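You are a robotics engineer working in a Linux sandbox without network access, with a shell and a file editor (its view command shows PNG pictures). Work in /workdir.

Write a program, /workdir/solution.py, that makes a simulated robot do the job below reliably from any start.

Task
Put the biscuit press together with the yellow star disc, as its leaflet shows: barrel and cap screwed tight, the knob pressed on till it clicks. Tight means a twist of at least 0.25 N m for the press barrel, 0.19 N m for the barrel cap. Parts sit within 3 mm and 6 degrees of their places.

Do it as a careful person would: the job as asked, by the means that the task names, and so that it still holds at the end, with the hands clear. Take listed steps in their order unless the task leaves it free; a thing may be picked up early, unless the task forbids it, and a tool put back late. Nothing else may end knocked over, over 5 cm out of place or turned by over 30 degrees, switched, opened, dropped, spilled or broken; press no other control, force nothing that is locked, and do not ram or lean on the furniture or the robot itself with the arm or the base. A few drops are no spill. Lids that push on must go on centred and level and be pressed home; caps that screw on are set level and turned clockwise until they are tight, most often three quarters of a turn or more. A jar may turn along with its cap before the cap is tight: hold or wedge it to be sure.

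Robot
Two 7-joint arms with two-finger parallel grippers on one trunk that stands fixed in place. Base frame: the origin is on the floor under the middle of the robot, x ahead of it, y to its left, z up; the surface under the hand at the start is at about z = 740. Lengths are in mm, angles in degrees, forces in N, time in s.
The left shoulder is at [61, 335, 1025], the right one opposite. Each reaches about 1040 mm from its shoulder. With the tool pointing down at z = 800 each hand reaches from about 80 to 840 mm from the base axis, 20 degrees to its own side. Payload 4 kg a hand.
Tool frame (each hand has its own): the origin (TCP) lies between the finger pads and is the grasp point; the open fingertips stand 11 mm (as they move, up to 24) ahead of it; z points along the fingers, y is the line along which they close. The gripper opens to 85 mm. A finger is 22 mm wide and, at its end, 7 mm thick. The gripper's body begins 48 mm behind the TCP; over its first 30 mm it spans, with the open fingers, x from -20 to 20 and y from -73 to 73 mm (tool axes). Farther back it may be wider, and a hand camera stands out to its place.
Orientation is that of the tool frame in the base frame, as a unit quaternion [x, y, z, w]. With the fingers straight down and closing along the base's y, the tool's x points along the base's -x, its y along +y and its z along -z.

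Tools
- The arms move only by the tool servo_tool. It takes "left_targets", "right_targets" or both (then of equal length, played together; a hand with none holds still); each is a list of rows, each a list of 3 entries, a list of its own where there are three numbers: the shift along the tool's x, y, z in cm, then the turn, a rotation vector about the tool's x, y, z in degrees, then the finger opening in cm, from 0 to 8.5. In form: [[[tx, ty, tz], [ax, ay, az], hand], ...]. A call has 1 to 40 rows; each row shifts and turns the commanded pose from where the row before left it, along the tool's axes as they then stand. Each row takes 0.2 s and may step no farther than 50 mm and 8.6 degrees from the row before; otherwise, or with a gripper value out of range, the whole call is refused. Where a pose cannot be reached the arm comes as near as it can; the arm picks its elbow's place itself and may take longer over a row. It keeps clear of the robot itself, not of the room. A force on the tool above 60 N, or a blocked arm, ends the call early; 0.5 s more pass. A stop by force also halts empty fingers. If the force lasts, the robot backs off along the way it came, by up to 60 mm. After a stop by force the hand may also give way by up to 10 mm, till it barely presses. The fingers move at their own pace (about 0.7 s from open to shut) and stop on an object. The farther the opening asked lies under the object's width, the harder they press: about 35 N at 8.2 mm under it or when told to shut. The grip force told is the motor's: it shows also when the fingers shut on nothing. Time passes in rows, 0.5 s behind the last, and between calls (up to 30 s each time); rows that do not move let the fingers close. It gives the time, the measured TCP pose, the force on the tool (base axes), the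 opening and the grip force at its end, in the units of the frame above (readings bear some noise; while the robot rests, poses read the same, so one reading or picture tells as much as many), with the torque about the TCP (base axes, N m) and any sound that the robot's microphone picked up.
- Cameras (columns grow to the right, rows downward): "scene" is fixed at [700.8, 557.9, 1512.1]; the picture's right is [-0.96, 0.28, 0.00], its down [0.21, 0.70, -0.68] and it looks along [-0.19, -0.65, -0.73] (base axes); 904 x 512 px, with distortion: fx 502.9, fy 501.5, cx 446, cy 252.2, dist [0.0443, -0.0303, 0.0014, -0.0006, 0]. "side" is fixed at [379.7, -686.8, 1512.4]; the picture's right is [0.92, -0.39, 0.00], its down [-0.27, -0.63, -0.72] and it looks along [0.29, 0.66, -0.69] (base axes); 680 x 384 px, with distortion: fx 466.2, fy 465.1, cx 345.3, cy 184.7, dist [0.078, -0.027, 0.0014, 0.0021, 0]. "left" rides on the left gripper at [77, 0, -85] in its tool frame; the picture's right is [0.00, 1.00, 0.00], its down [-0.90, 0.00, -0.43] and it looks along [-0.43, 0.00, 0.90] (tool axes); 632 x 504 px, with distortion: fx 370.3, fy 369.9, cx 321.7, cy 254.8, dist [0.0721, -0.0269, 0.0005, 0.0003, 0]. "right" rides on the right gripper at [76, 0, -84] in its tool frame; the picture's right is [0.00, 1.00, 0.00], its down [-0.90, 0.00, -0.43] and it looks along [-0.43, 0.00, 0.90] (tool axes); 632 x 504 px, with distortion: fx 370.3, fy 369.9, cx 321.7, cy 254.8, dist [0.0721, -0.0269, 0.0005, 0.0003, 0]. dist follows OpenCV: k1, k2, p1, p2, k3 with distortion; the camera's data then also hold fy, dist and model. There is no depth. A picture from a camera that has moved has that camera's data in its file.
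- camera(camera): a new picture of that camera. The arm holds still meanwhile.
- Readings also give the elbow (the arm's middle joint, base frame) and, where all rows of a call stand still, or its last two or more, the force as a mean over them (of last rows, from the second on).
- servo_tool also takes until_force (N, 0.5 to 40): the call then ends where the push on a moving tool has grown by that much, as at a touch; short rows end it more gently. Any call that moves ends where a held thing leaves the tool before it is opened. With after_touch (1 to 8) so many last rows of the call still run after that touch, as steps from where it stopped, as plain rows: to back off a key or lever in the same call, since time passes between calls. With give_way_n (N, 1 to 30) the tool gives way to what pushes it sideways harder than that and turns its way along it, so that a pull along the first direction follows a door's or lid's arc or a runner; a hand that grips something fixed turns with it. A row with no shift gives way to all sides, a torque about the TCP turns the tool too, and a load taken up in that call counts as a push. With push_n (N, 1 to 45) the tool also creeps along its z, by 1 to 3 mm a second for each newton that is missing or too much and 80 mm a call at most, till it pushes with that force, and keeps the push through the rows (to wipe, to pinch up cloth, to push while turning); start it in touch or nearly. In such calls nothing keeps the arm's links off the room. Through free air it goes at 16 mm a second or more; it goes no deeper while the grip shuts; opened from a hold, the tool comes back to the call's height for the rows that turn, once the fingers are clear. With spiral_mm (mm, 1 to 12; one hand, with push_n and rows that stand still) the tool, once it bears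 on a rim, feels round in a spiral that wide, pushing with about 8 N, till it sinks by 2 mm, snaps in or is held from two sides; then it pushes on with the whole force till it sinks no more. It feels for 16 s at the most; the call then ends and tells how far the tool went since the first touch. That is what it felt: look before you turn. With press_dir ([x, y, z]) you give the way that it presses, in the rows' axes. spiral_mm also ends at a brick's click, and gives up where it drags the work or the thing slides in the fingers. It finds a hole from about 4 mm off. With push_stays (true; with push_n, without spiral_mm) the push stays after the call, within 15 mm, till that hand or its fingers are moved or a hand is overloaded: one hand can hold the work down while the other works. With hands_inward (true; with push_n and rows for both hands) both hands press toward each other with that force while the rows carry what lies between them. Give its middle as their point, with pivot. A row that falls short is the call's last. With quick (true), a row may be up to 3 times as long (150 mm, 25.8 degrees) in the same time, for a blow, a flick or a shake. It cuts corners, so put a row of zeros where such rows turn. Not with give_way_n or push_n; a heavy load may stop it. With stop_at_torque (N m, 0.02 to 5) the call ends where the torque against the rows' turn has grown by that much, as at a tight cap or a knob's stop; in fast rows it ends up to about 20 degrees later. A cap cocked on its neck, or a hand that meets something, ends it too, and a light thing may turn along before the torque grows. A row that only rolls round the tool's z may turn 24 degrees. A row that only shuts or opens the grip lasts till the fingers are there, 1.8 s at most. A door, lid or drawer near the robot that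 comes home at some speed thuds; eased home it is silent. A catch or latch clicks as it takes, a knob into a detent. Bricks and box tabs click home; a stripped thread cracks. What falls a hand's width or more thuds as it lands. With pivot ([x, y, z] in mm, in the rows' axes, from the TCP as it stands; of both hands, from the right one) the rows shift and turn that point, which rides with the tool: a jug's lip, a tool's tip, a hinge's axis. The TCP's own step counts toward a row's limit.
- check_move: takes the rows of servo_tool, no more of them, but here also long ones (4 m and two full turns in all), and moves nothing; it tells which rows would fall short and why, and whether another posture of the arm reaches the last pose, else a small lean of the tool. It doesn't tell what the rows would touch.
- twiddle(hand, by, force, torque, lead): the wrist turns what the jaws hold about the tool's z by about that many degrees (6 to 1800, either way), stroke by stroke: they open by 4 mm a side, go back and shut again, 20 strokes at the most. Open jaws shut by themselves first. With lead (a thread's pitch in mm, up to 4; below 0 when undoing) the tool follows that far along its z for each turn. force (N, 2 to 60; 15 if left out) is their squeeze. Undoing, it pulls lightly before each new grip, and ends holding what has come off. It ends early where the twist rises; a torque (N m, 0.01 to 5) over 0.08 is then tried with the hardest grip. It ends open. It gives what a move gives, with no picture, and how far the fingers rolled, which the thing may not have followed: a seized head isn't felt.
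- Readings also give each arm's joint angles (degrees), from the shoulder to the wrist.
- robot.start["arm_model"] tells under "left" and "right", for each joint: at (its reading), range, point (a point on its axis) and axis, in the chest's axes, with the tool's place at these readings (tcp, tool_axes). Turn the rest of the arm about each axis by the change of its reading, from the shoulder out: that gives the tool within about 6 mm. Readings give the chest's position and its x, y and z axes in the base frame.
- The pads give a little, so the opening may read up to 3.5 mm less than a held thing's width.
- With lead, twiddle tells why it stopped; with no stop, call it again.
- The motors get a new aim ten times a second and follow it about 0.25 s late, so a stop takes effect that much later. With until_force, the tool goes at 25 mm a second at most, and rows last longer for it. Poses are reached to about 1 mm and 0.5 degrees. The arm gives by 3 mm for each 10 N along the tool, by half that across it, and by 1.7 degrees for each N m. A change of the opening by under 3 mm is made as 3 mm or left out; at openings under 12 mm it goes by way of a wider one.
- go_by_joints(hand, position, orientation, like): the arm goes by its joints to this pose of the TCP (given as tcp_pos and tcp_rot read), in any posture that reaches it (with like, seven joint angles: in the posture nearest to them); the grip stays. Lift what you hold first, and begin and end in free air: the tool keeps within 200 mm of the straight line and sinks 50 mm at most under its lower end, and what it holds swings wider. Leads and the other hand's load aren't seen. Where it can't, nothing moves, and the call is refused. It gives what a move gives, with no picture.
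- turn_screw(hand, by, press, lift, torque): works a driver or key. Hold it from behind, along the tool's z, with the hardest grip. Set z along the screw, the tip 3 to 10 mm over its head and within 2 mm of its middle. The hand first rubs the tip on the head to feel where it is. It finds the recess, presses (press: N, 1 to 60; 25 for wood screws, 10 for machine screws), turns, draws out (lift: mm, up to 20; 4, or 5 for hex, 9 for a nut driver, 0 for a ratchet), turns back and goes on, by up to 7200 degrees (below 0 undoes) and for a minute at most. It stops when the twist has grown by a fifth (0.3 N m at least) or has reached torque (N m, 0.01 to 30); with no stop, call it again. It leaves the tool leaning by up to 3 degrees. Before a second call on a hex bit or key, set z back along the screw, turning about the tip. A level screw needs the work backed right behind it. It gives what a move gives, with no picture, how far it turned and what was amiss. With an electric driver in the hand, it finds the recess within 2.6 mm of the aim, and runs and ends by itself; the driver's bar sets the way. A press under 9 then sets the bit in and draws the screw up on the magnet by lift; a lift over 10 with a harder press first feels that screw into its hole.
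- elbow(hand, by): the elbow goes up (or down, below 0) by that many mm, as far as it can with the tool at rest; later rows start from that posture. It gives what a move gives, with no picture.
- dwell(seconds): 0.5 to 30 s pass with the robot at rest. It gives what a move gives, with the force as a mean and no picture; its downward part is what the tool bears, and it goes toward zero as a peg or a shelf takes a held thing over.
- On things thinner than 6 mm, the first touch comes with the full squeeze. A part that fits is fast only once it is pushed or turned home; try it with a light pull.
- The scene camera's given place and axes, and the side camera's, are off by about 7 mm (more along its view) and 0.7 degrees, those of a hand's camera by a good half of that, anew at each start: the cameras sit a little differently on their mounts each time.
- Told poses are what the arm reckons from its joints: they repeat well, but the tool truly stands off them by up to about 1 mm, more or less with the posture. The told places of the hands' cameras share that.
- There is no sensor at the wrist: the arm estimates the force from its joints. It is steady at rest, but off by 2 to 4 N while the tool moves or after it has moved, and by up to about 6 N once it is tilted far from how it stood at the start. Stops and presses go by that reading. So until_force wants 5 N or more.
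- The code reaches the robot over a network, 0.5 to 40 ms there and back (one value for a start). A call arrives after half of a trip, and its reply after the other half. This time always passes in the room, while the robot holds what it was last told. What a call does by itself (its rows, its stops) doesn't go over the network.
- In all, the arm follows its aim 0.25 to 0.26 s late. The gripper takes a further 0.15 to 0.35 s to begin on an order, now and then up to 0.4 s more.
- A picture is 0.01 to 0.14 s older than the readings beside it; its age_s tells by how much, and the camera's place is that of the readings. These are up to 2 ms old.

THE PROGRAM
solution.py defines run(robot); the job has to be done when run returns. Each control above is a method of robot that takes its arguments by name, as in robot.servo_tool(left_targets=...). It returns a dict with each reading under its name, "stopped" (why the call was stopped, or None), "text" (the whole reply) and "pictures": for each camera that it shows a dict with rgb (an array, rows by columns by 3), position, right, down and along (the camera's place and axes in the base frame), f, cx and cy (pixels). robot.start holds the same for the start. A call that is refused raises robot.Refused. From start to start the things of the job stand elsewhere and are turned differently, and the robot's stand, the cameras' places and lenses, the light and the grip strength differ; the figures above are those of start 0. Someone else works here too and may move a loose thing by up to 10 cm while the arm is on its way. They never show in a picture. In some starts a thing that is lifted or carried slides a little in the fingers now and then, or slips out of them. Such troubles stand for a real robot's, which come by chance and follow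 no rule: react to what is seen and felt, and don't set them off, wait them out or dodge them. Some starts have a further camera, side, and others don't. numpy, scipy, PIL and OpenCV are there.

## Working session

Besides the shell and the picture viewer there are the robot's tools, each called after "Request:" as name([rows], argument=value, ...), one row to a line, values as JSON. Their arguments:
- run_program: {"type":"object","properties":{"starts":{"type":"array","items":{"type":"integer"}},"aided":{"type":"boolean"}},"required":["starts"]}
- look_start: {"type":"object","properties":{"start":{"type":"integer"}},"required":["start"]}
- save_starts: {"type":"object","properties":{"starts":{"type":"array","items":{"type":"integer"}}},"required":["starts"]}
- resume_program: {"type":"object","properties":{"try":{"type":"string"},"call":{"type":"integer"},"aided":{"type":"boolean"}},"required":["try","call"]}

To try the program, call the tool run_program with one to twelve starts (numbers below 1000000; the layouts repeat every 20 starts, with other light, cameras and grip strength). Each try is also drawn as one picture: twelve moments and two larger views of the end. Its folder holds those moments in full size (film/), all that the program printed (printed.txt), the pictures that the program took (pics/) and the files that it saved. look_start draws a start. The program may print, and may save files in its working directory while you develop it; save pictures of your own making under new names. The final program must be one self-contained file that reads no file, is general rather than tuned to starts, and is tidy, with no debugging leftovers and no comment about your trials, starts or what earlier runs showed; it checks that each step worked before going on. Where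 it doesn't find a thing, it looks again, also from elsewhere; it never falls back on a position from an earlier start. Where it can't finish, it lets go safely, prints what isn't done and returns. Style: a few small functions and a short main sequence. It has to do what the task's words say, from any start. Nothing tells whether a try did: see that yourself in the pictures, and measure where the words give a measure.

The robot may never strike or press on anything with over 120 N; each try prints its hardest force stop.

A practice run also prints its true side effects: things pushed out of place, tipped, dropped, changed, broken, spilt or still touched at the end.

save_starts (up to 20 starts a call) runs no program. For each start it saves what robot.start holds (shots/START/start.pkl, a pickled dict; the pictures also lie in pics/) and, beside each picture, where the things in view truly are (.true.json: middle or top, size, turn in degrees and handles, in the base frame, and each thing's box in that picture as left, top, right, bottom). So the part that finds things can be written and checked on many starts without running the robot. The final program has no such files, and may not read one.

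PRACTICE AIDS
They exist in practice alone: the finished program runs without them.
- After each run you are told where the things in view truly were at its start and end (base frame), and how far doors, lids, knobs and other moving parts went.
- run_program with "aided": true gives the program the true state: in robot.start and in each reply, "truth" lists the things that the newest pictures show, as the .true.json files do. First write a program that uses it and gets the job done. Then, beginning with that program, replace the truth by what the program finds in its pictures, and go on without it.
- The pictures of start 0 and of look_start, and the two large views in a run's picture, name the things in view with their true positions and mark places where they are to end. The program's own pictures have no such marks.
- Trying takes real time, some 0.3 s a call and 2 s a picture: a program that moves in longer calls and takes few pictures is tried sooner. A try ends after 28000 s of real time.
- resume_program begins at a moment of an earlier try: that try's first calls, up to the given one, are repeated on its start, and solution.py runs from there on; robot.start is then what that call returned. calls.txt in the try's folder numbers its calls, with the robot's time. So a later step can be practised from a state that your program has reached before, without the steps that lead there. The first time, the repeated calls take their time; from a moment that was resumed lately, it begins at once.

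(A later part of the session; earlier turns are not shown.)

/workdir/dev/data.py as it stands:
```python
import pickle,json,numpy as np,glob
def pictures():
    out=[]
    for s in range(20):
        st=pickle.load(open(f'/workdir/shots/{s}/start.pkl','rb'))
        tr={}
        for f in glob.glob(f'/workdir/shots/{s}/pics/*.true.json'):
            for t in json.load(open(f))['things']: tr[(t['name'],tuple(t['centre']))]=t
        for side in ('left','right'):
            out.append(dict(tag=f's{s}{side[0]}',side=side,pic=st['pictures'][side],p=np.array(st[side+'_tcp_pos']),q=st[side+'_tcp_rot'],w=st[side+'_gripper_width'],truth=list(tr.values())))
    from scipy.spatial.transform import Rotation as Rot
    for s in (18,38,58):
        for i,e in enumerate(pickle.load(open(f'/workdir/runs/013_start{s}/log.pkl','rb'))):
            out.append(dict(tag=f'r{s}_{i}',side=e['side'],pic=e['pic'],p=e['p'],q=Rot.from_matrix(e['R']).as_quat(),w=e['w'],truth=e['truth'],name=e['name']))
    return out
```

```bash
cd /workdir && cat src/50_handling.py src/60_steps.py dev/footer.py dev/build.sh dev/ed.py dev/lg.sh
```

```text
# ---------------------------------------------------------------- taking a part and putting it down

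def grip_on(part, yaw, lean, height=None, over=None):
    """The tool's pose in the part's frame: fingers on both sides of the axis, leaned against it."""
    R = hand_turn(yaw, lean)
    return Pose(UP * (height or part.grip) - R[:, 2] * (fingertip(part.width) - (over or part.over)), R)


def grips_on(part, pose):
    """(extra price, grip) for all ways to take the part: from its top if it stands, else as near to that as can be."""
    if pose.axis[2] > 0.7:
        return [(0, grip_on(part, yaw, lean)) for yaw in range(0, 360, 10) for lean in (0, 8, -8, 16, -16, 26, -26)]
    if pose.axis[2] < -0.7:
        return [(0, grip_on(part, yaw, lean, height_of(part) - 17, 11)) for yaw in range(0, 360, 10) for lean in (135, -135)]
    shapes = {BARREL: [(part.grip, part.over)], PLUNGER: [(70, 4), (45, 4)]}.get(part, [(17, 11)])
    grips = [(abs(lean) / 3 + abs(skew) / 2, grip_on(part, yaw + skew, lean, *shape)) for yaw, skew, lean, shape
             in itertools.product((0, 180), (0, 8, -8), (35, -35, 48, -48, 60, -60), shapes)]
    return grips + [(extra, END_FOR_END @ grip) for extra, grip in grips if part is BARREL]


def pick(table, part):
    """Takes the part off the table and gives the arm that holds it."""
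    opening, points = min(part.width + (16 if part is DISC else 26), 85), table.obstacles([part])
    options = []
    for arm, (extra, grip) in itertools.product(table.arms, grips_on(part, table.places[part])):
        tool = table.places[part] @ grip
        if not arm.part and tool.axis[2] < -0.3:
            cost = extra + price(arm, tool, hand_boxes(opening), points)
            options.append((cost, arm, [arm.drawn_in(tool.shifted(UP * 55)), tool], grip))
    arm, (above, planned), grip = table.choose(options, f'take the {part.name}')
    table.go(arm, above, opening)
    tool = table.find(arm, part) @ grip
    if arm.miss(tool) > 85 or np.linalg.norm(rotvec_of(planned.R.T @ tool.R)) > 15:
        raise Trouble(f'the {part.name} does not lie as it did')
    arm.move(arm.drawn_in(tool.shifted(UP * 28)))
    arm.move(tool, step=5, until_force=10)
    arm.trim(tool, 0.8)
    again = table.find(arm, part, least=0.4) @ grip
    if arm.miss(again) > 5:
        raise Trouble(f'the {part.name} is not between the fingers')
    arm.fingers(part.width - 9)
    if not arm.grips(part.width):
        raise Trouble(f'the fingers did not close on the {part.name}')
    hold = arm.pose.inv() @ table.places.pop(part)
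    hold = hold @ END_FOR_END if part is BARREL and hold.axis[2] > 0 else hold
    arm.part, arm.hold = part, hold.shifted(-Y * (hold @ (UP * part.grip))[1])
    arm.rise(25)
    return arm


def measure_hold(arm, view):
    """Finds how the part now sits in the fingers."""
    part, tool = arm.part, view.tool
    held, best = tool @ arm.hold, Sight(None, 0, 0)
    for tilt, drop in itertools.product((0, 6, -6, 14, -14, 25, -25), (0, 6)):
        guess = held.turned(tool.R[:, 1] * tilt, held @ (UP * part.grip)).shifted(-UP * drop)
        sight = fit(view, part, guess, [4, 0.6, 4, 0.6, 5, 0.6], tool.R, reach=9)
        best = max(best, sight, key=lambda s: s.score)
        if best.score > 0.8:
            break
    if best.score < 0.4:
        raise Trouble(f'the {part.name} is not made out in the fingers')
    arm.hold = tool.inv() @ best.pose


def carrying(arm, spot, yaw, axis=-UP):
    """The tool's pose that has the held part's underside at the spot; upright, unless another axis is asked for."""
    R = hand_turn(yaw) @ spin(swing(arm.hold.axis, axis))
    return Pose(spot - R @ arm.hold.p, R)


def free_spots(table, but=()):
    """(price, spot) for bare spots in front of the robot, the roomiest first."""
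    points = flat(table.obstacles(but))
    spots = [np.array([x, y, 0.0]) for x in range(400, 620, 20) for y in range(-200, 201, 20)]
    room = [np.linalg.norm(points - spot, axis=1).min(initial=150) for spot in spots]
    return sorted(((1500 / (r + 1) + np.linalg.norm(spot - [480, 0, 0]) / 15, spot) for r, spot in zip(room, spots)),
                  key=lambda entry: entry[0])


def set_down(table, arm, spots):
    """Stands the held part on one of the (price, spot) entries; if it is upside down, on its side for now."""
    part, points, options = arm.part, table.obstacles(), []
    upright = arm.hold.axis[2] < 0.3
    axis, z = (-UP, 0) if upright else (X * np.sign(arm.hold.axis[0]), radius_of(part))
    for (extra, spot), yaw in itertools.product(spots, range(0, 360, 20)):
        tool = carrying(arm, spot + UP * (z + 2), yaw, axis)
        options.append((extra + price(arm, tool, arm.boxes(), points), arm, [tool.shifted(UP * 25), tool], spot, yaw))
    _, (above, _), spot, yaw = table.choose(options, f'set the {part.name} down')
    table.go(arm, above)
    view = table.look(arm)
    if not arm.camera_doubt:
        measure_hold(arm, view)
    arm.move(carrying(arm, spot + UP * (z + 18), yaw, axis))
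    arm.lower(arm.pose.p[2] - 16, 24)
    pose = arm.pose @ arm.hold
    table.places[part] = Pose(flat(pose.p) + UP * z, spin(UP * bearing(pose.axis)) @ spin(Y * 90 * (not upright)))
    arm.let_go(part.width + 24)
    arm.rise(45)


def fetch(table, part):
    """Gives an arm that holds the part upright; a part that lies is first stood on the table."""
    arm = next((arm for arm in table.arms if arm.part is part), None) or pick(table, part)
    for _ in range(4):
        if angle(arm.hold.axis, -UP) < 30:
            return arm
        set_down(table, arm, free_spots(table)[:40:2])
        arm = pick(table, part)
    raise Trouble(f'the {part.name} does not stay upright')


# ---------------------------------------------------------------- the steps

# entry: height of the part's underside where it meets the press; loose: where it comes to rest before it is made fast,
# give or take play; top: height to be felt when it is home, with the fingers open by feeler; twist: N m to tighten it.
Joint = namedtuple('Joint', 'entry loose play top feeler twist')
JOINTS = {DISC: Joint(25, 12, 0, 17, 0, 0), BARREL: Joint(25, 21.8, 1.6, 132, 36, 0.38),
          PLUNGER: Joint(132, 17, 15, 164, 0, 0), CAP: Joint(164, 127, 2.5, 136, 36, 0.32),
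          KNOB: Joint(164, 155, 4.5, 183, 0, 0)}
RIM = 25


def upright_at(table, arms, spot, opening, what):
    """An arm and a clear pose for it with the fingers straight down at the spot."""
    tools, points = [Pose(spot, hand_turn(yaw)) for yaw in range(0, 360, 15)], table.obstacles([FOOT] + table.fitted)
    arm, (tool,) = table.choose([(price(arm, tool, hand_boxes(opening), points), arm, [tool])
                                 for arm in arms for tool in tools], what)
    return arm, tool


def feel_table(table, arm):
    """Touches the bare table to learn its height as this arm reckons it."""
    _, tool = upright_at(table, [arm], free_spots(table)[0][1] + UP * 45, 0, 'feel the table')
    table.go(arm, tool, 0)
    arm.lower(fingertip(0) + 2, 40)
    height = arm.pose.p[2] - fingertip(0)
    arm.rise(30)
    if abs(height) > 15:
        raise Trouble('the table is not felt where it is seen')
    arm.table += height


def holds_on_foot(table, spot, but):
    """Options to hold the foot from the side, low enough to leave the top to the other hand."""
    points, options = table.obstacles(but), []
    for arm, heading in itertools.product(table.arms, range(30, 150, 10)):
        R = hand_turn(180 - arm.sign * heading, 66)
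        tool = Pose(spot + UP * 17.5 - 14 * R[:, 2], R)
        back = tool.shifted(-65 * tool.axis)
        cost = price(arm, tool, hand_boxes(76), points) + price(arm, back, hand_boxes(76), points)
        options.append((cost / 2, arm, [back, tool]))
    return options


def place_foot(table):
    """Stands the foot where both arms get at it and nothing is in their way."""
    spots = [(extra + abs(spot[1]) / 15 + min(hold[0] for hold in holds_on_foot(table, spot, [FOOT, DISC, BARREL])), spot)
             for extra, spot in free_spots(table, [FOOT])[:40]]
    set_down(table, fetch(table, FOOT), sorted(spots, key=lambda entry: entry[0])[:3])


def calibrate(table, arm):
    """Learns how the hand's camera really sits, from views of the foot from all round."""
    sightings = []
    for roll, height, aside in ((60, 140, 60), (60, 55, 0), (150, 70, -35), (240, 55, 0), (240, 140, 60)):
        foot = table.places[FOOT].p
        R = hand_turn(bearing(foot - arm.shoulder) + arm.sign * roll)
        tool = Pose(foot + UP * height + R[:, 1] * aside, R)
        while gap(hand_boxes(85), tool, table.obstacles()) < 15:
            tool = tool.shifted(UP * 10)
        table.go(arm, tool, 85)
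        view = table.look(arm)
        pose = table.see(arm, view, FOOT)
        sightings.append((table.unblocked(view, arm, FOOT, pose), pose))
    error, table.places[FOOT], residual = camera_error_from(sightings)
    if residual > 2.5:
        raise Trouble('the views of the foot do not agree')
    arm.camera_error, arm.camera_doubt = error, 0


def feel_in(arm, foot, yaw):
    """Lowers the held part into the press, trying spots round its axis till the part goes in."""
    joint = JOINTS[arm.part]
    for hop in [0 * X] + [spin(UP * (a + 20 * r)) @ X * r for r in (1.3, 2.6) for a in range(0, 360, 60)]:
        start = carrying(arm, foot + hop + UP * (joint.entry + 3), yaw)
        arm.move(start, step=5, until_force=10)
        arm.trim(start)
        home = start.p[2] - 3 - (joint.entry - joint.loose)
        if arm.lower(home + joint.play, start.p[2] - home + 4):
            return arm.rise(0.8)
        arm.rise(start.p[2] - arm.pose.p[2])
    raise Trouble(f'the {arm.part.name} does not go in')


def hold_in_mouth(arm, foot, yaw):
    """Brings the disc to where it drops into the foot: the fingers don't fit in and stay just over the rim."""
    tool = carrying(arm, foot + UP * RIM, yaw)
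    tool = tool.shifted(UP * (RIM + 0.5 - (tool @ corners(hand_boxes(DISC.width)))[:, 2].min()))
    arm.move(tool.shifted(UP * 3), step=5, until_force=10)
    arm.trim(tool.shifted(UP * 3), 0.8)
    arm.trim(tool, 0.5)


def insert(table, part):
    """Brings the part over the press, sees how it sits in the fingers, lowers it and lets go of it there."""
    arm, joint, options = fetch(table, part), JOINTS[part], []
    foot, points = table.places[FOOT].p, table.obstacles([FOOT] + table.fitted)
    for yaw, side in itertools.product(range(0, 360, 15), (65, -65)):
        home = carrying(arm, foot + UP * joint.loose, yaw)
        aside = carrying(arm, foot + UP * (joint.entry + 25), yaw).shifted(flat(home.R @ [-20, side, 0]))
        cost = price(arm, home, arm.boxes(), points) + price(arm, aside, arm.boxes(), points)
        options.append((cost, arm, [aside, home], yaw))
    _, (aside, _), yaw = table.choose(options, f'bring the {part.name} to the press')
    table.go(arm, aside)
    view = table.look(arm)
    measure_hold(arm, view)
    foot = table.see(arm, view, FOOT).p
    arm.move(carrying(arm, foot + UP * (joint.entry + 12), yaw))
    (hold_in_mouth if part is DISC else feel_in)(arm, foot, yaw)
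    arm.let_go(part.width + 14)
    table.fitted.append(part)
    arm.rise(40)


def feel_top(table, part, force=6):
    """Presses on the top of the press and tells by how much it stands too high."""
    joint = JOINTS[part]
    level = joint.top + fingertip(joint.feeler)
    clear = max(joint.top, 164 * (PLUNGER in table.fitted), RIM) + 40
    arm, tool = upright_at(table, table.arms, table.places[FOOT].p + UP * (clear + 24), 36, 'feel the press')
    table.go(arm, tool, 60)
    over = Pose(table.find(arm, FOOT).p + UP * (clear + 10), tool.R)
    arm.asked = joint.feeler
    arm.move(over)
    arm.fingers(joint.feeler)
    arm.lower(level + joint.loose - part.seat + 1.2, arm.pose.p[2] - level + 6)
    if force > 6:
        arm.touch(30, force)
    height = arm.pose.p[2] - level
    arm.rise(clear - joint.top)
    return height


def settle(table, part, off):
    """Closes the fingers round a part that is caught on the press from three sides, so that it drops in."""
    spot = table.places[FOOT].p + UP * max(part.seat + off, RIM + 0.5) + grip_on(part, 0, 0).p
    arm, tool = upright_at(table, table.arms, spot, 76, f'settle the {part.name}')
    table.go(arm, tool.shifted(UP * 50), part.width + 20)
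    tool = Pose(table.find(arm, FOOT).p + UP * spot[2], tool.R)
    for turn in (0, 60, -60):
        arm.move(tool.turned(UP * turn, tool.p), step=5, until_force=10)
        arm.trim(tool)
        arm.fingers(part.width - 5)
        arm.fingers(part.width + 20)
    arm.rise(50)


def twist_tight(turner, holder, part):
    """Turns the part till it stops, then on in small steps till the holding hand feels the whole twist."""
    twist, start, joint = JOINTS[part].twist, turner.pose, turner.read('joint angles')[6]
    for _ in range(4):
        turner.reply = turner.robot.twiddle(hand=turner.side, by=1200, force=20, torque=twist - 0.05, lead=2.5)
        turner.asked = turner.opening
        turner.unwind(joint)
        turner.move(start)
        turner.trim(start)
        turner.fingers(0)
        rest = holder.torque()
        felt = any(not turner.send([[[0, 0, 0], [0, 0, 0.75], 0]] * 2) and rest - holder.torque() > twist for _ in range(12))
        turner.fingers(part.width + 14)
        turner.move(start)
        if felt:
            return
    raise Trouble(f'the {part.name} does not get tight')


def screw(table, part):
    """One hand holds the foot while the other screws the part tight from above."""
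    options, foot = [], table.places[FOOT].p
    height = JOINTS[part].top + (3 if part is BARREL else 7)
    for (cost, holder, poses), flip in itertools.product(holds_on_foot(table, foot, [FOOT] + table.fitted), (45, 225)):
        turner, yaw = table.other(holder), bearing(poses[1].axis) + flip
        sweep = [Pose(foot + UP * height, hand_turn(yaw - by)) for by in (0, 65, 130)]
        cost += max(price(turner, tool, hand_boxes(72), table.obstacles([FOOT] + table.fitted)) for tool in sweep)
        options.append((cost, holder, poses, sweep[0]))
    holder, (back, side), top = table.choose(options, f'hold the foot for the {part.name}')
    turner = table.other(holder)
    table.go(turner, top.shifted(UP * 75), 76)
    moved = table.find(turner, FOOT).p - foot
    top, back, side = top.shifted(moved), back.shifted(moved), side.shifted(moved)
    table.together = True
    table.go(holder, back, 76)
    off = table.find(holder, FOOT).p - foot - moved
    if np.linalg.norm(off) > 8:
        raise Trouble('the foot has moved')
    side = side.shifted(side.R[:, 1] * (off @ side.R[:, 1]))
    holder.move(side, step=8, until_force=12)
    holder.trim(side, 0.8)
    holder.fingers(0)
    if not holder.grips(FOOT.width):
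        raise Trouble('the fingers did not close on the foot')
    turner.move(top.shifted(UP * 40))
    turner.move(top, step=6, until_force=10)
    turner.trim(top)
    twist_tight(turner, holder, part)
    withdraw(table)


def withdraw(table):
    """Opens the empty hands and draws them back along their fingers, the upper one first."""
    for arm in sorted(table.arms, key=lambda arm: -arm.pose.p[2]):
        if arm.part and not arm.grips(arm.part.width):
            spot = flat((arm.pose @ arm.hold).p)
            if FOOT in table.places and np.linalg.norm(spot - table.places[FOOT].p) < 20:
                table.fitted.append(arm.part)
            else:
                table.lose(arm.part, spot)
            arm.part = None
        if arm.pose.p[2] < 230:
            if not arm.part:
                arm.let_go(max(arm.asked, arm.opening + 14))
            arm.send(arm.rows([arm.drawn_in(arm.pose.shifted(65 * (UP if arm.part else -arm.pose.axis)))], step=20))
    table.together = False


def fit_part(table, part):
    """Puts the part in, feels that it sits, makes it fast in the way that it takes and feels that it is home."""
    joint = JOINTS[part]
    if part not in table.fitted:
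        table.arms[0].clicked = table.arms[1].clicked = False
        insert(table, part)
    off = feel_top(table, part)
    if off < -2.5:
        table.fitted.remove(part)
        table.lose(part, table.places[FOOT].p)
        raise Trouble(f'the {part.name} is not in the press')
    if off > joint.loose - part.seat + 2:
        settle(table, part, off)
        raise Trouble(f'the {part.name} was caught {off:.0f} mm over its place')
    if joint.twist:
        screw(table, part)
    if joint.loose > part.seat and abs(feel_top(table, part, 28 if part is KNOB else 6)) > 2:
        raise Trouble(f'the {part.name} has not gone home')
    if part is KNOB and not any(arm.clicked for arm in table.arms):
        raise Trouble('the knob has not clicked')


def attempt(table, step, *arguments):
    """Does a step; after a trouble it draws back, finds everything anew and tries again."""
    for left in range(4, -1, -1):
        try:
            if table.missing():
                table.survey()
            return step(table, *arguments)
        except (Trouble, table.arms[0].robot.Refused) as trouble:
            if not left:
                raise Trouble(trouble)
            print(f'Trying again: {trouble}.')
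            withdraw(table)


def run(robot):
    table = Table(robot)
    try:
        table.survey([View(robot.start['pictures'][arm.side], arm) for arm in table.arms])
        for arm in table.arms:
            attempt(table, feel_table, arm)
        attempt(table, place_foot)
        for arm in table.arms:
            attempt(table, calibrate, arm)
        for part in PARTS[1:]:
            attempt(table, fit_part, part)
        print('The press is put together.')
    except Trouble as trouble:
        print(f'Not finished: {trouble}.')
        withdraw(table)
    for arm in table.arms:
        table.park(arm)


# ================= development logging (not part of the final program) =================
import time as _time, pickle as _pickle, traceback as _tb
np.set_printoptions(precision=1, suppress=True, linewidth=220)
_NAMES={'foot':'biscuit press foot','press':'biscuit press foot','yellow disc':'yellow star disc','barrel':'press barrel','plunger':'press plunger','cap':'barrel cap','knob':'plunger knob'}
class _D: t=0; truth=[]; log=None; views=[]; depth=0; n=0; calls=0; table=None
def _L(*a):
    if _D.log is None: _D.log=open('log.txt','w')
    print('%6.1f c%d'%(_D.t,_D.calls),'  '*_D.depth,*a,file=_D.log,flush=True)
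def _tr(part):
    for t in _D.truth:
        if t['name']==_NAMES[part.name]: return t
def _cmp(part,pose):
    t=_tr(part)
    if not t: return ''
    p=[q for q in PARTS if _NAMES[q.name]==t['name']][0]
    return 'err %s true %s tilt %s yaw %s'%(middle_of(p,pose)+UP*740-t['centre'],t['centre'],t['tilt'],t['yaw'])
def _ps(p): return '%s yaw %.0f lean %.1f'%(p.p,bearing(spin(swing(p.axis,-UP))@-p.R[:,0]),angle(p.axis,-UP))
_STD=('time','left_','right_','chest','right joints','left joints')
def _extra(r): return ' | '.join(l for l in r['text'].split('\n') if not l.startswith(_STD))[:400]
class _Robot:
    def __init__(s,r): s._r=r; s.start=r.start; s.Refused=r.Refused
    def __getattr__(s,k):
        f=getattr(s._r,k)
        def g(**kw):
            try: r=f(**kw)
            except s.Refused as e: _L('REFUSED',k,e); raise
            _D.calls+=1
            if 'time' in r: _D.t=r['time']
            if k=='camera':
                _D.truth=r.get('truth') or []
                if isinstance(_D.truth,dict): _D.truth=_D.truth['things']
            elif k=='check_move':
                if 'every row is in reach' not in r['text']: _L('check',list(kw)[0][:1],r['text'].replace('\n',' ')[:260])
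            else:
                sd='left' if 'left_targets' in kw or kw.get('hand')=='left' else 'right'
                if k=='dwell': _L('dwell T',r['left_ft_torque'],r['right_ft_torque'],'F',r['left_wrist_force'],r['right_wrist_force'],_extra(r))
                else:
                    p=Pose(np.array(r[sd+'_tcp_pos'])-UP*740,Rotation.from_quat(r[sd+'_tcp_rot']).as_matrix())
                    _L('.',sd[0].upper(),k[:5],len(kw.get(sd+'_targets',[])),{a:b for a,b in kw.items() if 'targets' not in a and a!='hand'} or '',_ps(p),'w',r[sd+'_gripper_width'],'F',r[sd+'_wrist_force'],'J',np.array(r[sd+'_joint angles']).round().astype(int),_extra(r).replace('the force on the tool changed by as much as was asked; the commanded pose now','force')[:300])
            return r
        return g
def _wrap(owner,name,before=None,after=None):
    f=owner[name] if isinstance(owner,dict) else getattr(owner,name)
    def g(*a,**k):
        if before: _L('>',name,before(*a,**k))
        _D.depth+=bool(before)
        try: r=f(*a,**k)
        except Trouble as e:
            if not hasattr(e,'seen'): e.seen=1; _L('TROUBLE in',name,e)
            raise
        finally: _D.depth-=bool(before)
        if after:
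            m=after(r,*a,**k)
            if m is not None: _L('=',name,m)
        return r
    if isinstance(owner,dict): owner[name]=g
    else: setattr(owner,name,g)
def _nm(*a,**k): return ' '.join(getattr(x,'name',getattr(x,'side','')) for x in a if isinstance(x,(Part,Arm)))
_G=globals()
for _n in ('pick','set_down','feel_table','place_foot','calibrate','insert','screw','withdraw','fit_part','settle'): _wrap(_G,_n,_nm)
_wrap(_G,'feel_top',_nm,lambda r,*a:'%.1f'%r)
_wrap(Table,'survey',_nm,lambda r,t,*a:'; '.join('%s %s ax %s'%(p.name,q.p,q.axis) for p,q in t.places.items())+' clutter %d'%len(t.clutter))
_wrap(Table,'lose',None,lambda r,t,p,near:'LOST %s %s'%(p.name,near))
_wrap(Table,'see',None,lambda r,t,arm,v,p,*a:'%s %s score %.2f share %.2f %s'%(p.name,r.p,_D.last.score,_D.last.share,_cmp(p,r)))
def _keep(r,*a): _D.last=r
_wrap(_G,'refit',None,_keep)
def _keepfit(r,*a,**k): _D.fits.append(r.score)
_D.fits=[]
_wrap(_G,'fit',None,_keepfit)
def _mh0(arm,v): _D.fits=[]; _D.h0=arm.hold; return ''
_wrap(_G,'measure_hold',_mh0,lambda r,arm,v:'%s moved %s (underside %s) turned %s scores %s %s'%(arm.part.name,arm.hold@(UP*arm.part.grip)-_D.h0@(UP*arm.part.grip),arm.hold.p-_D.h0.p,swing(_D.h0.axis,arm.hold.axis),' '.join('%.2f'%x for x in _D.fits),_cmp(arm.part,v.tool@arm.hold)))
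_wrap(_G,'camera_error_from',None,lambda r,*a:'%s %s foot %s res %.2f'%(r[0].p,np.round(rotvec_of(r[0].R),2).tolist(),r[1].p,r[2]))
_View=View.__init__
def _view(self,picture,arm):
    _View(self,picture,arm)
    t=_D.table
    e=dict(n=len(_D.views),call=_D.calls,side=arm.side,pic={k:v for k,v in picture.items() if k!='rgb'},png=cv2.imencode('.png',picture['rgb'])[1].tobytes(),table=arm.table,w=arm.opening,error=(arm.camera_error.p,arm.camera_error.R),mount=(arm.mount.p,arm.mount.R),doubt=arm.camera_doubt,truth=_D.truth,part=arm.part and arm.part.name,hold=arm.part and (arm.hold.p,arm.hold.R),places={p.name:(q.p,q.R) for p,q in t.places.items()},fitted=[p.name for p in t.fitted])
    _D.views.append(e); _L('view',e['n'],arm.side)
View.__init__=_view
_Table=Table.__init__
def _table(self,robot): _Table(self,robot); _D.table=self
Table.__init__=_table
_run=run
def run(robot):
    t0=_time.process_time()
    try: _run(_Robot(robot))
    except Exception: _L(_tb.format_exc()); print(_tb.format_exc()[-700:])
    finally:
        _pickle.dump(_D.views,open('views.pkl','wb')); print('t=%.0f calls=%d views=%d cpu=%.0f'%(_D.t,_D.calls,len(_D.views),_time.process_time()-t0))
#!/bin/bash
# build.sh [final] [extra.py]: concatenates the pieces into solution.py
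cd /workdir
cat src/[0-9]*.py > solution.py
if [ "$1" != final ]; then cat dev/footer.py "$@" >> solution.py; fi
python3 -c "import solution" && wc -l solution.py; rm -rf __pycache__
import os; os.chdir('/workdir')
g='src/10_geometry.py'; v='src/20_vision.py'; a='src/30_arm.py'; t='src/40_table.py'; h='src/50_handling.py'; s='src/60_steps.py'; f='dev/footer.py'
def sub(f,a,b,n=1):
    s=open(f).read(); assert s.count(a)>=1,(f,a); assert n==0 or s.count(a)==1,('many',f,a); open(f,'w').write(s.replace(a,b))
def between(f,a,b,new):
    s=open(f).read(); i=s.index(a); j=s.index(b,i+1) if b else len(s); open(f,'w').write(s[:i]+new+s[j:])
#!/bin/bash
# lg.sh run [from-pattern] [lines] [width]: the log, compact
f=/workdir/runs/$1/log.txt
sed -n "/${2:-view 0 }/,\$p" $f | sed -e 's/stopped in row \([0-9]*\) (\(left\|right\) hand): force lies on the row.s line, as far along as the tool got/STOP \1/' -e "s/{'until_force': \([0-9]*\)}/uf\1/" -e 's/  */ /g' -e 's/ servo / /' | head -${3:-100} | cut -c1-${4:-200}
```

```bash
cd /workdir && ls runs | tail -20; ls runs/020* ; cat dev/v.py; ls start0/pics
```

```text
015_start2
015_start5
016_start2
016_start5
017_start102
017_start104
017_start105
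017_start116
018_start104
019_start104
020_start100
020_start101
020_start102
020_start103
020_start104
020_start106
020_start107
020_start108
020_start109
020_start116
runs/020_start100:
calls.txt
film
film.png
log.txt
pics
printed.txt
solution.py
views.pkl

runs/020_start101:
calls.txt
film
film.png
log.txt
pics
printed.txt
solution.py
views.pkl

runs/020_start102:
calls.txt
film
film.png
log.txt
pics
printed.txt
solution.py
views.pkl

runs/020_start103:
calls.txt
film
film.png
log.txt
pics
printed.txt
solution.py
views.pkl

runs/020_start104:
calls.txt
film
film.png
log.txt
pics
printed.txt
solution.py
views.pkl

runs/020_start106:
calls.txt
film
film.png
log.txt
pics
printed.txt
solution.py
views.pkl

runs/020_start107:
calls.txt
film
film.png
log.txt
pics
printed.txt
solution.py
views.pkl

runs/020_start108:
calls.txt
film
film.png
log.txt
pics
printed.txt
solution.py
views.pkl

runs/020_start109:
calls.txt
film
film.png
log.txt
pics
printed.txt
solution.py
views.pkl

runs/020_start116:
calls.txt
film
film.png
log.txt
pics
printed.txt
solution.py
views.pkl
"""Loads the logged views of a run."""
from load import *
import pickle, mont
BY={p.name:p for p in PARTS}
def views(run):
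    out=[]
    for e in pickle.load(open(f'/workdir/runs/{run}/views.pkl','rb')):
        rgb=cv2.imdecode(np.frombuffer(e['png'],np.uint8),1)
        arm=types.SimpleNamespace(table=e['table'],camera_error=Pose(*e['error']),mount=Pose(*e['mount']),opening=e['w'],camera_doubt=e['doubt'])
        v=View(dict(e['pic'],rgb=rgb),arm); v.raw=rgb; v.e=e
        v.places={BY[k]:Pose(*q) for k,q in e['places'].items()}; v.part=BY.get(e['part']); v.hold=Pose(*e['hold']) if e['hold'] else None
        out.append(v)
    return out
def show(run,ns,cols=3,w=632):
    V=views(run); ims=[]
    for n in ns:
        v=V[n]; items=[(p,q) for p,q in v.places.items() if in_view(v,p,q)>0.3]+([(v.part,v.tool@v.hold)] if v.part else [])
        ims.append(overlay(v,items,mask=False))
    mont.mont(ims,'/workdir/dev/m1.png',cols,w,int(w*504/632),ns)
if __name__=='__main__':
    show(sys.argv[1],[int(a) for a in sys.argv[2:]])
000_left.json
000_left.png
000_right.json
000_right.png
000_scene.json
000_scene.png
000_side.json
000_side.png
```

View /workdir/start0/pics/000_scene.png

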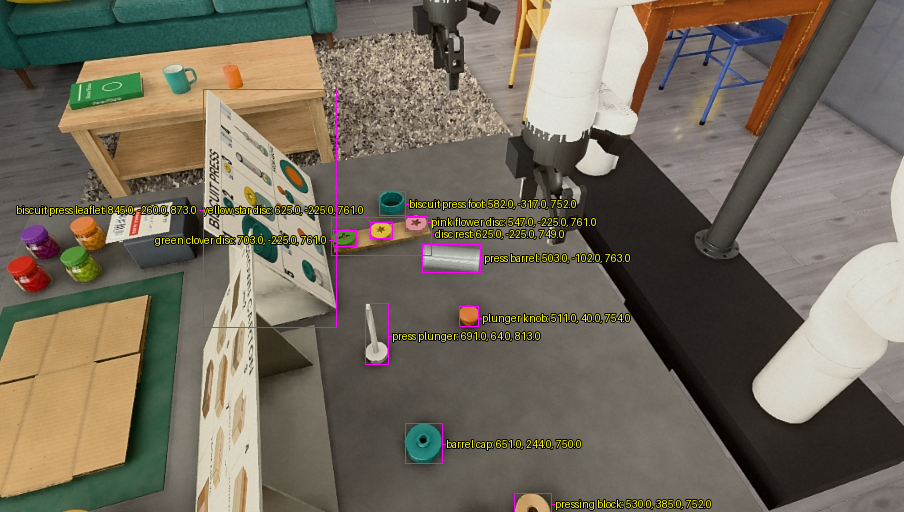

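```bash
cd /workdir && dev/lg.sh 020_start103 '> survey' 24 260; echo; dev/lg.sh 020_start116 '> pick barrel' 30 240; echo; grep -n "LOST\|TROUBLE\|camera_error_from" runs/020_start106/log.txt | cut -c1-200 | head -30
```

```text
 0.0 c0 > survey 
 15.8 c1 . L 17 [330.6 409.8 269.2] yaw 120 lean 0.3 w 85.1 F [0.2, -0.6, 1.4] J [ -9 -1 8 115 0 66 77] 
 15.8 c2 check r right hand would fall short: row 2, 3, 4, 5 (row 2: joint 6, 7 at its end (1 is at the shoulder); short by 17.0 mm and 8.0 degrees; another posture of the arm reaches the last pose)
 15.8 c3 check r right hand would fall short: row 2, 3, 4 (row 2: joint 6, 7 at its end (1 is at the shoulder); short by 35.0 mm and 14.0 degrees; another posture of the arm reaches the last pose)
 15.8 c4 check r right hand would fall short: row 2, 3, 4 (row 2: joint 6, 7 at its end (1 is at the shoulder); short by 12.0 mm and 4.0 degrees; another posture of the arm reaches the last pose)
 15.8 c5 check r right hand would fall short: row 2, 3 (row 2: joint 6, 7 at its end (1 is at the shoulder); short by 40.0 mm and 9.0 degrees; another posture of the arm reaches the last pose)
 17.9 c7 . R 6 [ 601.1 -230.1 300.1] yaw -20 lean 0.1 w 85.1 F [-1.7, -1.1, 1.2] J [ 42 54 91 62 -58 107 -175] 
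 17.9 c8 view 2 right
 26.0 c9 . R 15 [ 548.9 -265.6 294.8] yaw -39 lean 0.4 w 85.1 F [0.2, -2.8, 1.5] J [ 44 64 115 77 -68 117 -175] right hand out of reach, approached as far as the arm can: row 3 (row 3: joint 6, 7 at its end (1 is at the shoulder); short by 8.0 mm and 3.0 degre
 26.0 c9 TROUBLE in survey the right arm fell short
 26.0 c9 > withdraw 
 26.8 c10 . R 12 [ 537.3 -272.4 292.3] yaw -42 lean 0.5 w 85.1 F [-1.2, -1.1, 0.9] J [ 45 64 116 80 -66 117 -175] right hand out of reach, approached as far as the arm can: row 1 (row 1: joint 6, 7 at its end (1 is at the shoulder); short by 10.0 mm and 4.0 de
 26.8 c10 Traceback (most recent call last):
 File "solution.py", line 1272, in run
 try: _run(_Robot(robot))
 ~~~~^^^^^^^^^^^^^^^
 File "solution.py", line 1184, in run
 table.park(arm)
 ~~~~~~~~~~^^^^^
 File "solution.py", line 718, in park
 arm.move(*self.route(arm, arm.parking()), within=8)
 ~~~~~~~~^^^^^^^^^^^^^^^^^^^^^^^^^^^^^^^^^^^^^^^^^^^
 File "solution.py", line 562, in move
 raise Trouble(f'the {self.side} arm fell short')

 139.2 c84 > pick barrel
 144.7 c86 . R 24 [703.7 -69.7 102.8] yaw 173 lean 52.7 w 73.4 F [2.7, -0.3, 24.4] J [ 64 59 48 98 -17 -3 -39] 
 145.6 c87 . R 2 [704.2 -68.3 104. ] yaw 173 lean 53.8 w 73.1 F [4.4, -1.7, 46.8] J [ 65 60 49 99 -17 -5 -39] 
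 145.6 c87 TROUBLE in pick the right arm fell short
 145.6 c87 > withdraw 
 146.7 c88 . R 1 [703.5 -68. 102.5] yaw 173 lean 53.8 w 85.3 F [3.3, -1.7, 43.8] J [ 65 60 48 99 -17 -5 -39] 
 147.4 c89 . R 1 [703.4 -67.9 102.5] yaw 173 lean 53.8 w 85.3 F [3.2, -1.6, 43.9] J [ 65 60 48 99 -17 -5 -39] 
 148.9 c90 . R 5 [643.6 -64. 102.7] yaw 173 lean 57.6 w 85.3 F [3.7, 0.6, 0.9] J [ 77 63 54 109 -23 -10 -41] 
 148.9 c90 > fit_part barrel
 148.9 c90 > insert barrel
 148.9 c90 > pick barrel
 151.5 c92 . R 10 [703.2 -68.8 103.9] yaw 173 lean 53.1 w 72.1 F [3.1, 0.2, 27.8] J [ 65 59 48 98 -19 -4 -36] 
 152.4 c93 . R 2 [704.4 -68. 103.9] yaw 173 lean 53.4 w 72.1 F [1.6, -1.1, 48.9] J [ 64 59 48 98 -19 -4 -36] 
 152.4 c93 TROUBLE in pick the right arm fell short
 152.4 c93 > withdraw 
 153.6 c94 . R 1 [704.2 -67.8 102.9] yaw 173 lean 53.0 w 84.7 F [1.7, -0.8, 47.7] J [ 64 59 48 98 -19 -4 -36] 
 154.3 c95 . R 1 [704.2 -67.9 102.9] yaw 173 lean 53.0 w 84.7 F [1.8, -0.7, 47.8] J [ 64 59 48 98 -19 -4 -36] 
 155.8 c96 . R 5 [644.2 -64. 102.6] yaw 173 lean 56.7 w 85.3 F [3.2, -0.3, 0.9] J [ 76 62 54 108 -25 -9 -39] 
 155.8 c96 > fit_part barrel
 155.8 c96 > insert barrel
 155.8 c96 > pick barrel
 158.4 c98 . R 10 [702.8 -69.2 101.7] yaw 173 lean 53.1 w 73.1 F [1.1, -1.7, 26.5] J [ 64 59 48 99 -21 -4 -34] 
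 159.3 c99 . R 2 [703.2 -68. 101.9] yaw 173 lean 53.3 w 73.1 F [2.0, -2.9, 43.7] J [ 64 59 48 99 -21 -5 -34] 
 159.3 c99 TROUBLE in pick the right arm fell short
 159.3 c99 > withdraw 
 160.5 c100 . R 1 [703.3 -68. 101.7] yaw 173 lean 53.2 w 85.3 F [1.6, -3.1, 43.6] J [ 64 59 48 98 -21 -4 -34] 
 161.2 c101 . R 1 [703.4 -67.9 101.7] yaw 173 lean 53.2 w 85.3 F [1.7, -3.0, 43.6] J [ 64 59 48 98 -21 -4 -34] 
 162.7 c102 . R 5 [644.8 -63.1 103.9] yaw 173 lean 57.0 w 85.3 F [4.6, -1.5, 0.5] J [ 76 62 54 108 -27 -8 -36] 
 162.7 c102 > fit_part barrel
 162.7 c102 > insert barrel

46:  93.4 c40    = lose LOST cap [524.5 152.5   0. ]
47:  93.4 c40    TROUBLE in see the cap is no longer where it was
65: 117.7 c56    = lose LOST cap [526.6 158.2   0. ]
66: 117.7 c56    TROUBLE in see the cap is no longer where it was
84: 142.5 c72    = lose LOST cap [526.3 158.1   0. ]
85: 142.5 c72    TROUBLE in see the cap is no longer where it was
103: 166.0 c88    = lose LOST cap [526.7 157.9   0. ]
104: 166.0 c88    TROUBLE in see the cap is no longer where it was
122: 189.4 c104    = lose LOST cap [525.8 153.5   0. ]
123: 189.4 c104    TROUBLE in see the cap is no longer where it was
```

```bash
cd /workdir && cat dev/load.py dev/t3.py; export OMP_NUM_THREADS=1 OPENBLAS_NUM_THREADS=1; python3 - <<'E'
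import pickle,glob,numpy as np
for i in range(20):
    s=pickle.load(open(f'shots/{i}/start.pkl','rb'))
    print(i,np.round(s['left_tcp_pos']),np.round(s['left_joint angles']).astype(int),np.round(s['right_tcp_pos']),np.round(s['right_joint angles']).astype(int))
E
```

```text
import glob,sys,types
sys.path.insert(0,'/workdir/dev')
S=types.ModuleType('S')
exec(compile(''.join(open(f).read() for f in sorted(glob.glob('/workdir/src/[0-9]*.py'))),'/workdir/dev/all.py','exec'),S.__dict__)
open('/workdir/dev/all.py','w').write(''.join(open(f).read() for f in sorted(glob.glob('/workdir/src/[0-9]*.py'))))
globals().update({k:v for k,v in S.__dict__.items() if not k.startswith('__')})
np.set_printoptions(precision=2,suppress=True,linewidth=200)
NAMES={'foot':'biscuit press foot','yellow disc':'yellow star disc','barrel':'press barrel','plunger':'press plunger','cap':'barrel cap','knob':'plunger knob'}
def truth_of(tr,part):
    for t in tr if isinstance(tr,list) else tr['things']:
        if t['name']==NAMES[part.name]: return t
def view_of(e,fix=None):
    tool=Pose(np.array(e['p'])-UP*740,Rotation.from_quat(e['q']).as_matrix())
    arm=types.SimpleNamespace(table=740,camera_error=fix or Pose([0,0,0]),mount=tool.inv()@camera_pose(e['pic'],740),opening=e['w'],camera_doubt=0 if fix else 5)
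    v=View(e['pic'],arm); v.raw=e['pic']['rgb']; return v
def overlay(v,items,crop=None,k=1,mask=True):
    im=v.raw[...,::-1].copy()
    if mask: im[(v.clear==0)]=im[(v.clear==0)]*0.7+np.array([60,0,0])
    x0=y0=0
    if crop is not None:
        uv=np.concatenate([v.project(p@body_of(part)) for part,p in items]); x0,y0=np.maximum(uv.min(0)-crop,0).astype(int); x1,y1=np.maximum(uv.max(0)+crop,[x0+5,y0+5]).astype(int); im=im[y0:y1,x0:x1]
        if im.size==0: return np.zeros((10,10,3),np.uint8)
    im=cv2.resize(im,None,fx=k,fy=k,interpolation=cv2.INTER_CUBIC)
    for part,p in items:
        pts,n,e,seen,sharp=edges(v,part,p,2); uv=v.project(p@pts); good=sharp&(np.abs(misfit(v,p,pts,n,e))<1)
        for q,g,s in zip(uv,good,seen):
            cv2.circle(im,tuple(int(round(a)) for a in (q-[x0,y0]+0.5)*k-0.5),1 if k>1 else 0,(0,255,0) if g else (0,0,255) if s else (255,0,0),-1)
    return im
from load import *
from data import pictures
import time,pickle,mont
P=pictures()[:40]
rows=[]; bad=[]
t0=time.time()
for e in P:
    v=view_of(e)
    for part in PARTS:
        t=truth_of(e['truth'],part)
        c=np.array(t['centre'])-UP*740
        R=spin(UP*t['yaw'])@spin(Y*t['tilt']); tp=Pose(c-R[:,2]*height_of(part)/2,R)
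        vis=v.shows(v.project(tp@outline(v,part,tp)[0])).mean() if len(outline(v,part,tp)[0]) else 0
        ss=search(v,part)
        hit=[s for s in ss if np.linalg.norm((middle_of(part,s.pose)-c)[:2])<15]; miss=[s for s in ss if s not in hit]
        hs=max([s.score for s in hit],default=0); ms=max([s.score for s in miss],default=0)
        rows.append((e['tag'],part.name,vis,hs,ms))
        if vis>0.7 and hs<0.6: bad.append((f"{e['tag']} {part.name} low {hs:.2f}",overlay(v,[(part,hit[0].pose if hit else tp)],25,3)))
        if ms>0.55: bad.append((f"{e['tag']} {part.name} FALSE {ms:.2f}",overlay(v,[(part,miss[0].pose)],25,3)))
print(time.time()-t0)
for part in PARTS:
    r=[x for x in rows if x[1]==part.name]
    print(part.name,'true',np.sort([x[3] for x in r if x[2]>0.7]),'\n   false',np.sort([x[4] for x in r])[-8:])
if bad: mont.mont([b[1] for b in bad[:48]],'/workdir/dev/m1.png',8,240,240,[b[0] for b in bad])
0 [ 444.  119. 1065.] [  8  21 -31  81  11  82 141] [ 460. -290. 1064.] [-43  34 -83  87  34  89 140]
1 [ 523.  148. 1013.] [ -1  32 -39  76  20  79 143] [ 528. -354. 1023.] [  32   30   58   83  -26   80 -154]
2 [ 411.  205. 1077.] [-30  19 -67  90  18  83 142] [ 519. -161. 1000.] [ -3  32 -38  80  20  76 144]
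3 [ 533.  108. 1017.] [  8  34 -32  70  18  81 142] [ 474. -451. 1071.] [  27   25   67   84  -23   86 -140]
4 [ 417.  193. 1080.] [ -9  13 -37  88   8  81 151] [ 470. -273. 1074.] [-38  32 -77  83  31  89 142]
5 [ 437.  142. 1045.] [ -4  21 -43  87  15  78 140] [ 414. -200. 1085.] [-30  22 -72  88  21  85 138]
6 [498. 215. 984.] [-13  29 -42  88  20  71 147] [ 420. -185. 1074.] [-15  16 -49  88  12  81 146]
7 [ 446.  111. 1089.] [ 14  20 -22  76   7  86 144] [ 454. -299. 1080.] [-45  32 -83  86  32  90 143]
8 [ 481.  253. 1080.] [ -4  17 -21  80   6  83 164] [ 509. -189.  987.] [-12  33 -48  85  25  74 141]
9 [ 476.  263. 1074.] [140 -45  82  85  45  99 128] [ 530. -118. 1022.] [  7  33 -30  70  16  81 144]
10 [ 499.  216. 1034.] [-11  26 -40  82  16  78 151] [ 532. -333.  982.] [-36  39 -63  85  35  78 150]
11 [ 503.  207. 1003.] [-23  39 -70  85  37  82 132] [ 513. -180. 1040.] [ -9  30 -46  76  21  82 144]
12 [528. 129. 992.] [  3  34 -35  76  19  76 142] [ 466. -280. 1008.] [-41  40 -84  93  40  84 133]
13 [ 515.  172. 1036.] [ -7  30 -44  76  21  81 144] [ 522. -347.  991.] [-40  39 -66  86  36  79 151]
14 [ 500.  211. 1001.] [-11  28 -40  86  18  73 149] [ 422. -182. 1092.] [-13  16 -47  85  12  84 146]
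15 [515. 175. 988.] [-10  34 -49  82  26  75 139] [ 498. -218.  982.] [-20  34 -57  89  29  73 140]
16 [488. 350. 991.] [-43  32 -64  92  30  74 154] [ 523. -147. 1025.] [  0  32 -37  74  19  80 144]
17 [ 427.  170. 1082.] [ -4  16 -37  85   9  82 147] [ 426. -172. 1065.] [-11  18 -46  88  13  80 144]
18 [ 498.  218. 1037.] [ -6  23 -31  82  12  78 155] [ 510. -187.  994.] [-10  32 -46  84  23  74 143]
19 [ 522.  153. 1022.] [  1  30 -34  76  16  79 146] [ 499. -215. 1036.] [-18  30 -54  82  24  81 144]
```

```bash
cd /workdir && export OMP_NUM_THREADS=1 OPENBLAS_NUM_THREADS=1; sed -n 36,50p runs/020_start106/log.txt | cut -c1-200; grep -n -B3 "LOST barrel" runs/020_start100/log.txt | cut -c1-200 | head -12; cd dev; python3 v.py 020_start106 6 7 8
```

```text
  78.5 c32      view 7 right
  79.5 c33      . R servo 2  [399.8 -19.8  41.1] yaw -120 lean 0.3 w 57.8 F [-0.3, -0.1, 1.0] J [ 34  42 -12 102  13  37   6] 
  83.2 c34      . R servo 18 {'until_force': 6} [399.9 -20.4  23.5] yaw -120 lean 0.2 w 57.8 F [-0.8, -1.1, 1.4] J [ 35  44 -12 103  14  35   6] stopped in row 16 (right hand): force lies on the row's
  84.6 c35      . R servo 1  [400.  -20.3  23.5] yaw -120 lean 0.2 w 81.8 F [-0.4, -0.9, 1.4] J [ 35  44 -12 103  14  35   6] 
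  85.3 c36      . R servo 1  [400.  -20.3  23.5] yaw -120 lean 0.2 w 81.8 F [-0.4, -0.9, 1.3] J [ 35  44 -12 103  14  35   6] 
  86.6 c37      . R servo 4  [400.3 -20.2  68.8] yaw -120 lean 0.1 w 81.8 F [-0.6, -1.1, 0.6] J [ 34  39 -13 102  13  41   7] 
  86.6 c37  > calibrate left
  89.7 c38    . R servo 13  [ 328.8 -411.   269. ] yaw -120 lean 0.1 w 81.8 F [-0.6, -0.5, 0.4] J [-19  -1  -2 115   0  66  77] 
  93.4 c39    . L servo 16  [386.7  37.6 140.8] yaw 13 lean 0.2 w 85.1 F [0.4, 1.1, -1.2] J [ 58  29  24 103 -15  50 139] 
  93.4 c40    view 8 left
  93.4 c40    = lose LOST cap [524.5 152.5   0. ]
  93.4 c40    TROUBLE in see the cap is no longer where it was
  93.4 c40  > withdraw 
  95.0 c41    . L servo 1  [386.6  37.6 140.7] yaw 14 lean 0.2 w 85.1 F [0.4, 1.1, -1.3] J [ 58  29  24 103 -15  50 139] 
  95.7 c42    . L servo 1  [386.6  37.6 140.7] yaw 14 lean 0.2 w 85.1 F [0.6, 1.3, -1.5] J [ 58  29  24 103 -15  50 139] 
53-  89.8 c43    = see foot [401.8  31.7   0. ] score 1.00 share 1.00 err [2.8 0.7 0.2] true [399.0, 31.0, 752.0] tilt 0 yaw -75.0
54-  91.7 c44    . L servo 6  [420.8 -25.1 140.8] yaw -162 lean 0.0 w 84.8 F [0.5, -0.8, 0.0] J [ 64  38  31  89 -22  59 -44] 
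55-  91.7 c45    view 11 left
56:  91.7 c45    = lose LOST barrel [ 555.  -126.4   23.4]
--
184- 216.6 c136        . R servo 24  [ 534.8 -104.6  173.3] yaw 163 lean 54.6 w 37.2 F [0.1, -2.1, -1.8] J [ 96  56  72 120 -21   8 -48] stopped in row 5 (right hand): the held thing left the tool; th
185- 216.6 c136        TROUBLE in set_down the barrel slipped out of the fingers
186- 216.6 c136  > withdraw 
187: 216.6 c136    = lose LOST barrel [ 639.9 -137.9    0. ]
--
209- 247.6 c154        . R servo 3  [532.6 -99.4  59.1] yaw 164 lean 42.1 w 37.6 F [-1.9, -3.1, 5.5] J [ 79  54  49 118  16   0 -84] 
210- 247.6 c154        TROUBLE in pick the barrel slipped out of the fingers
```

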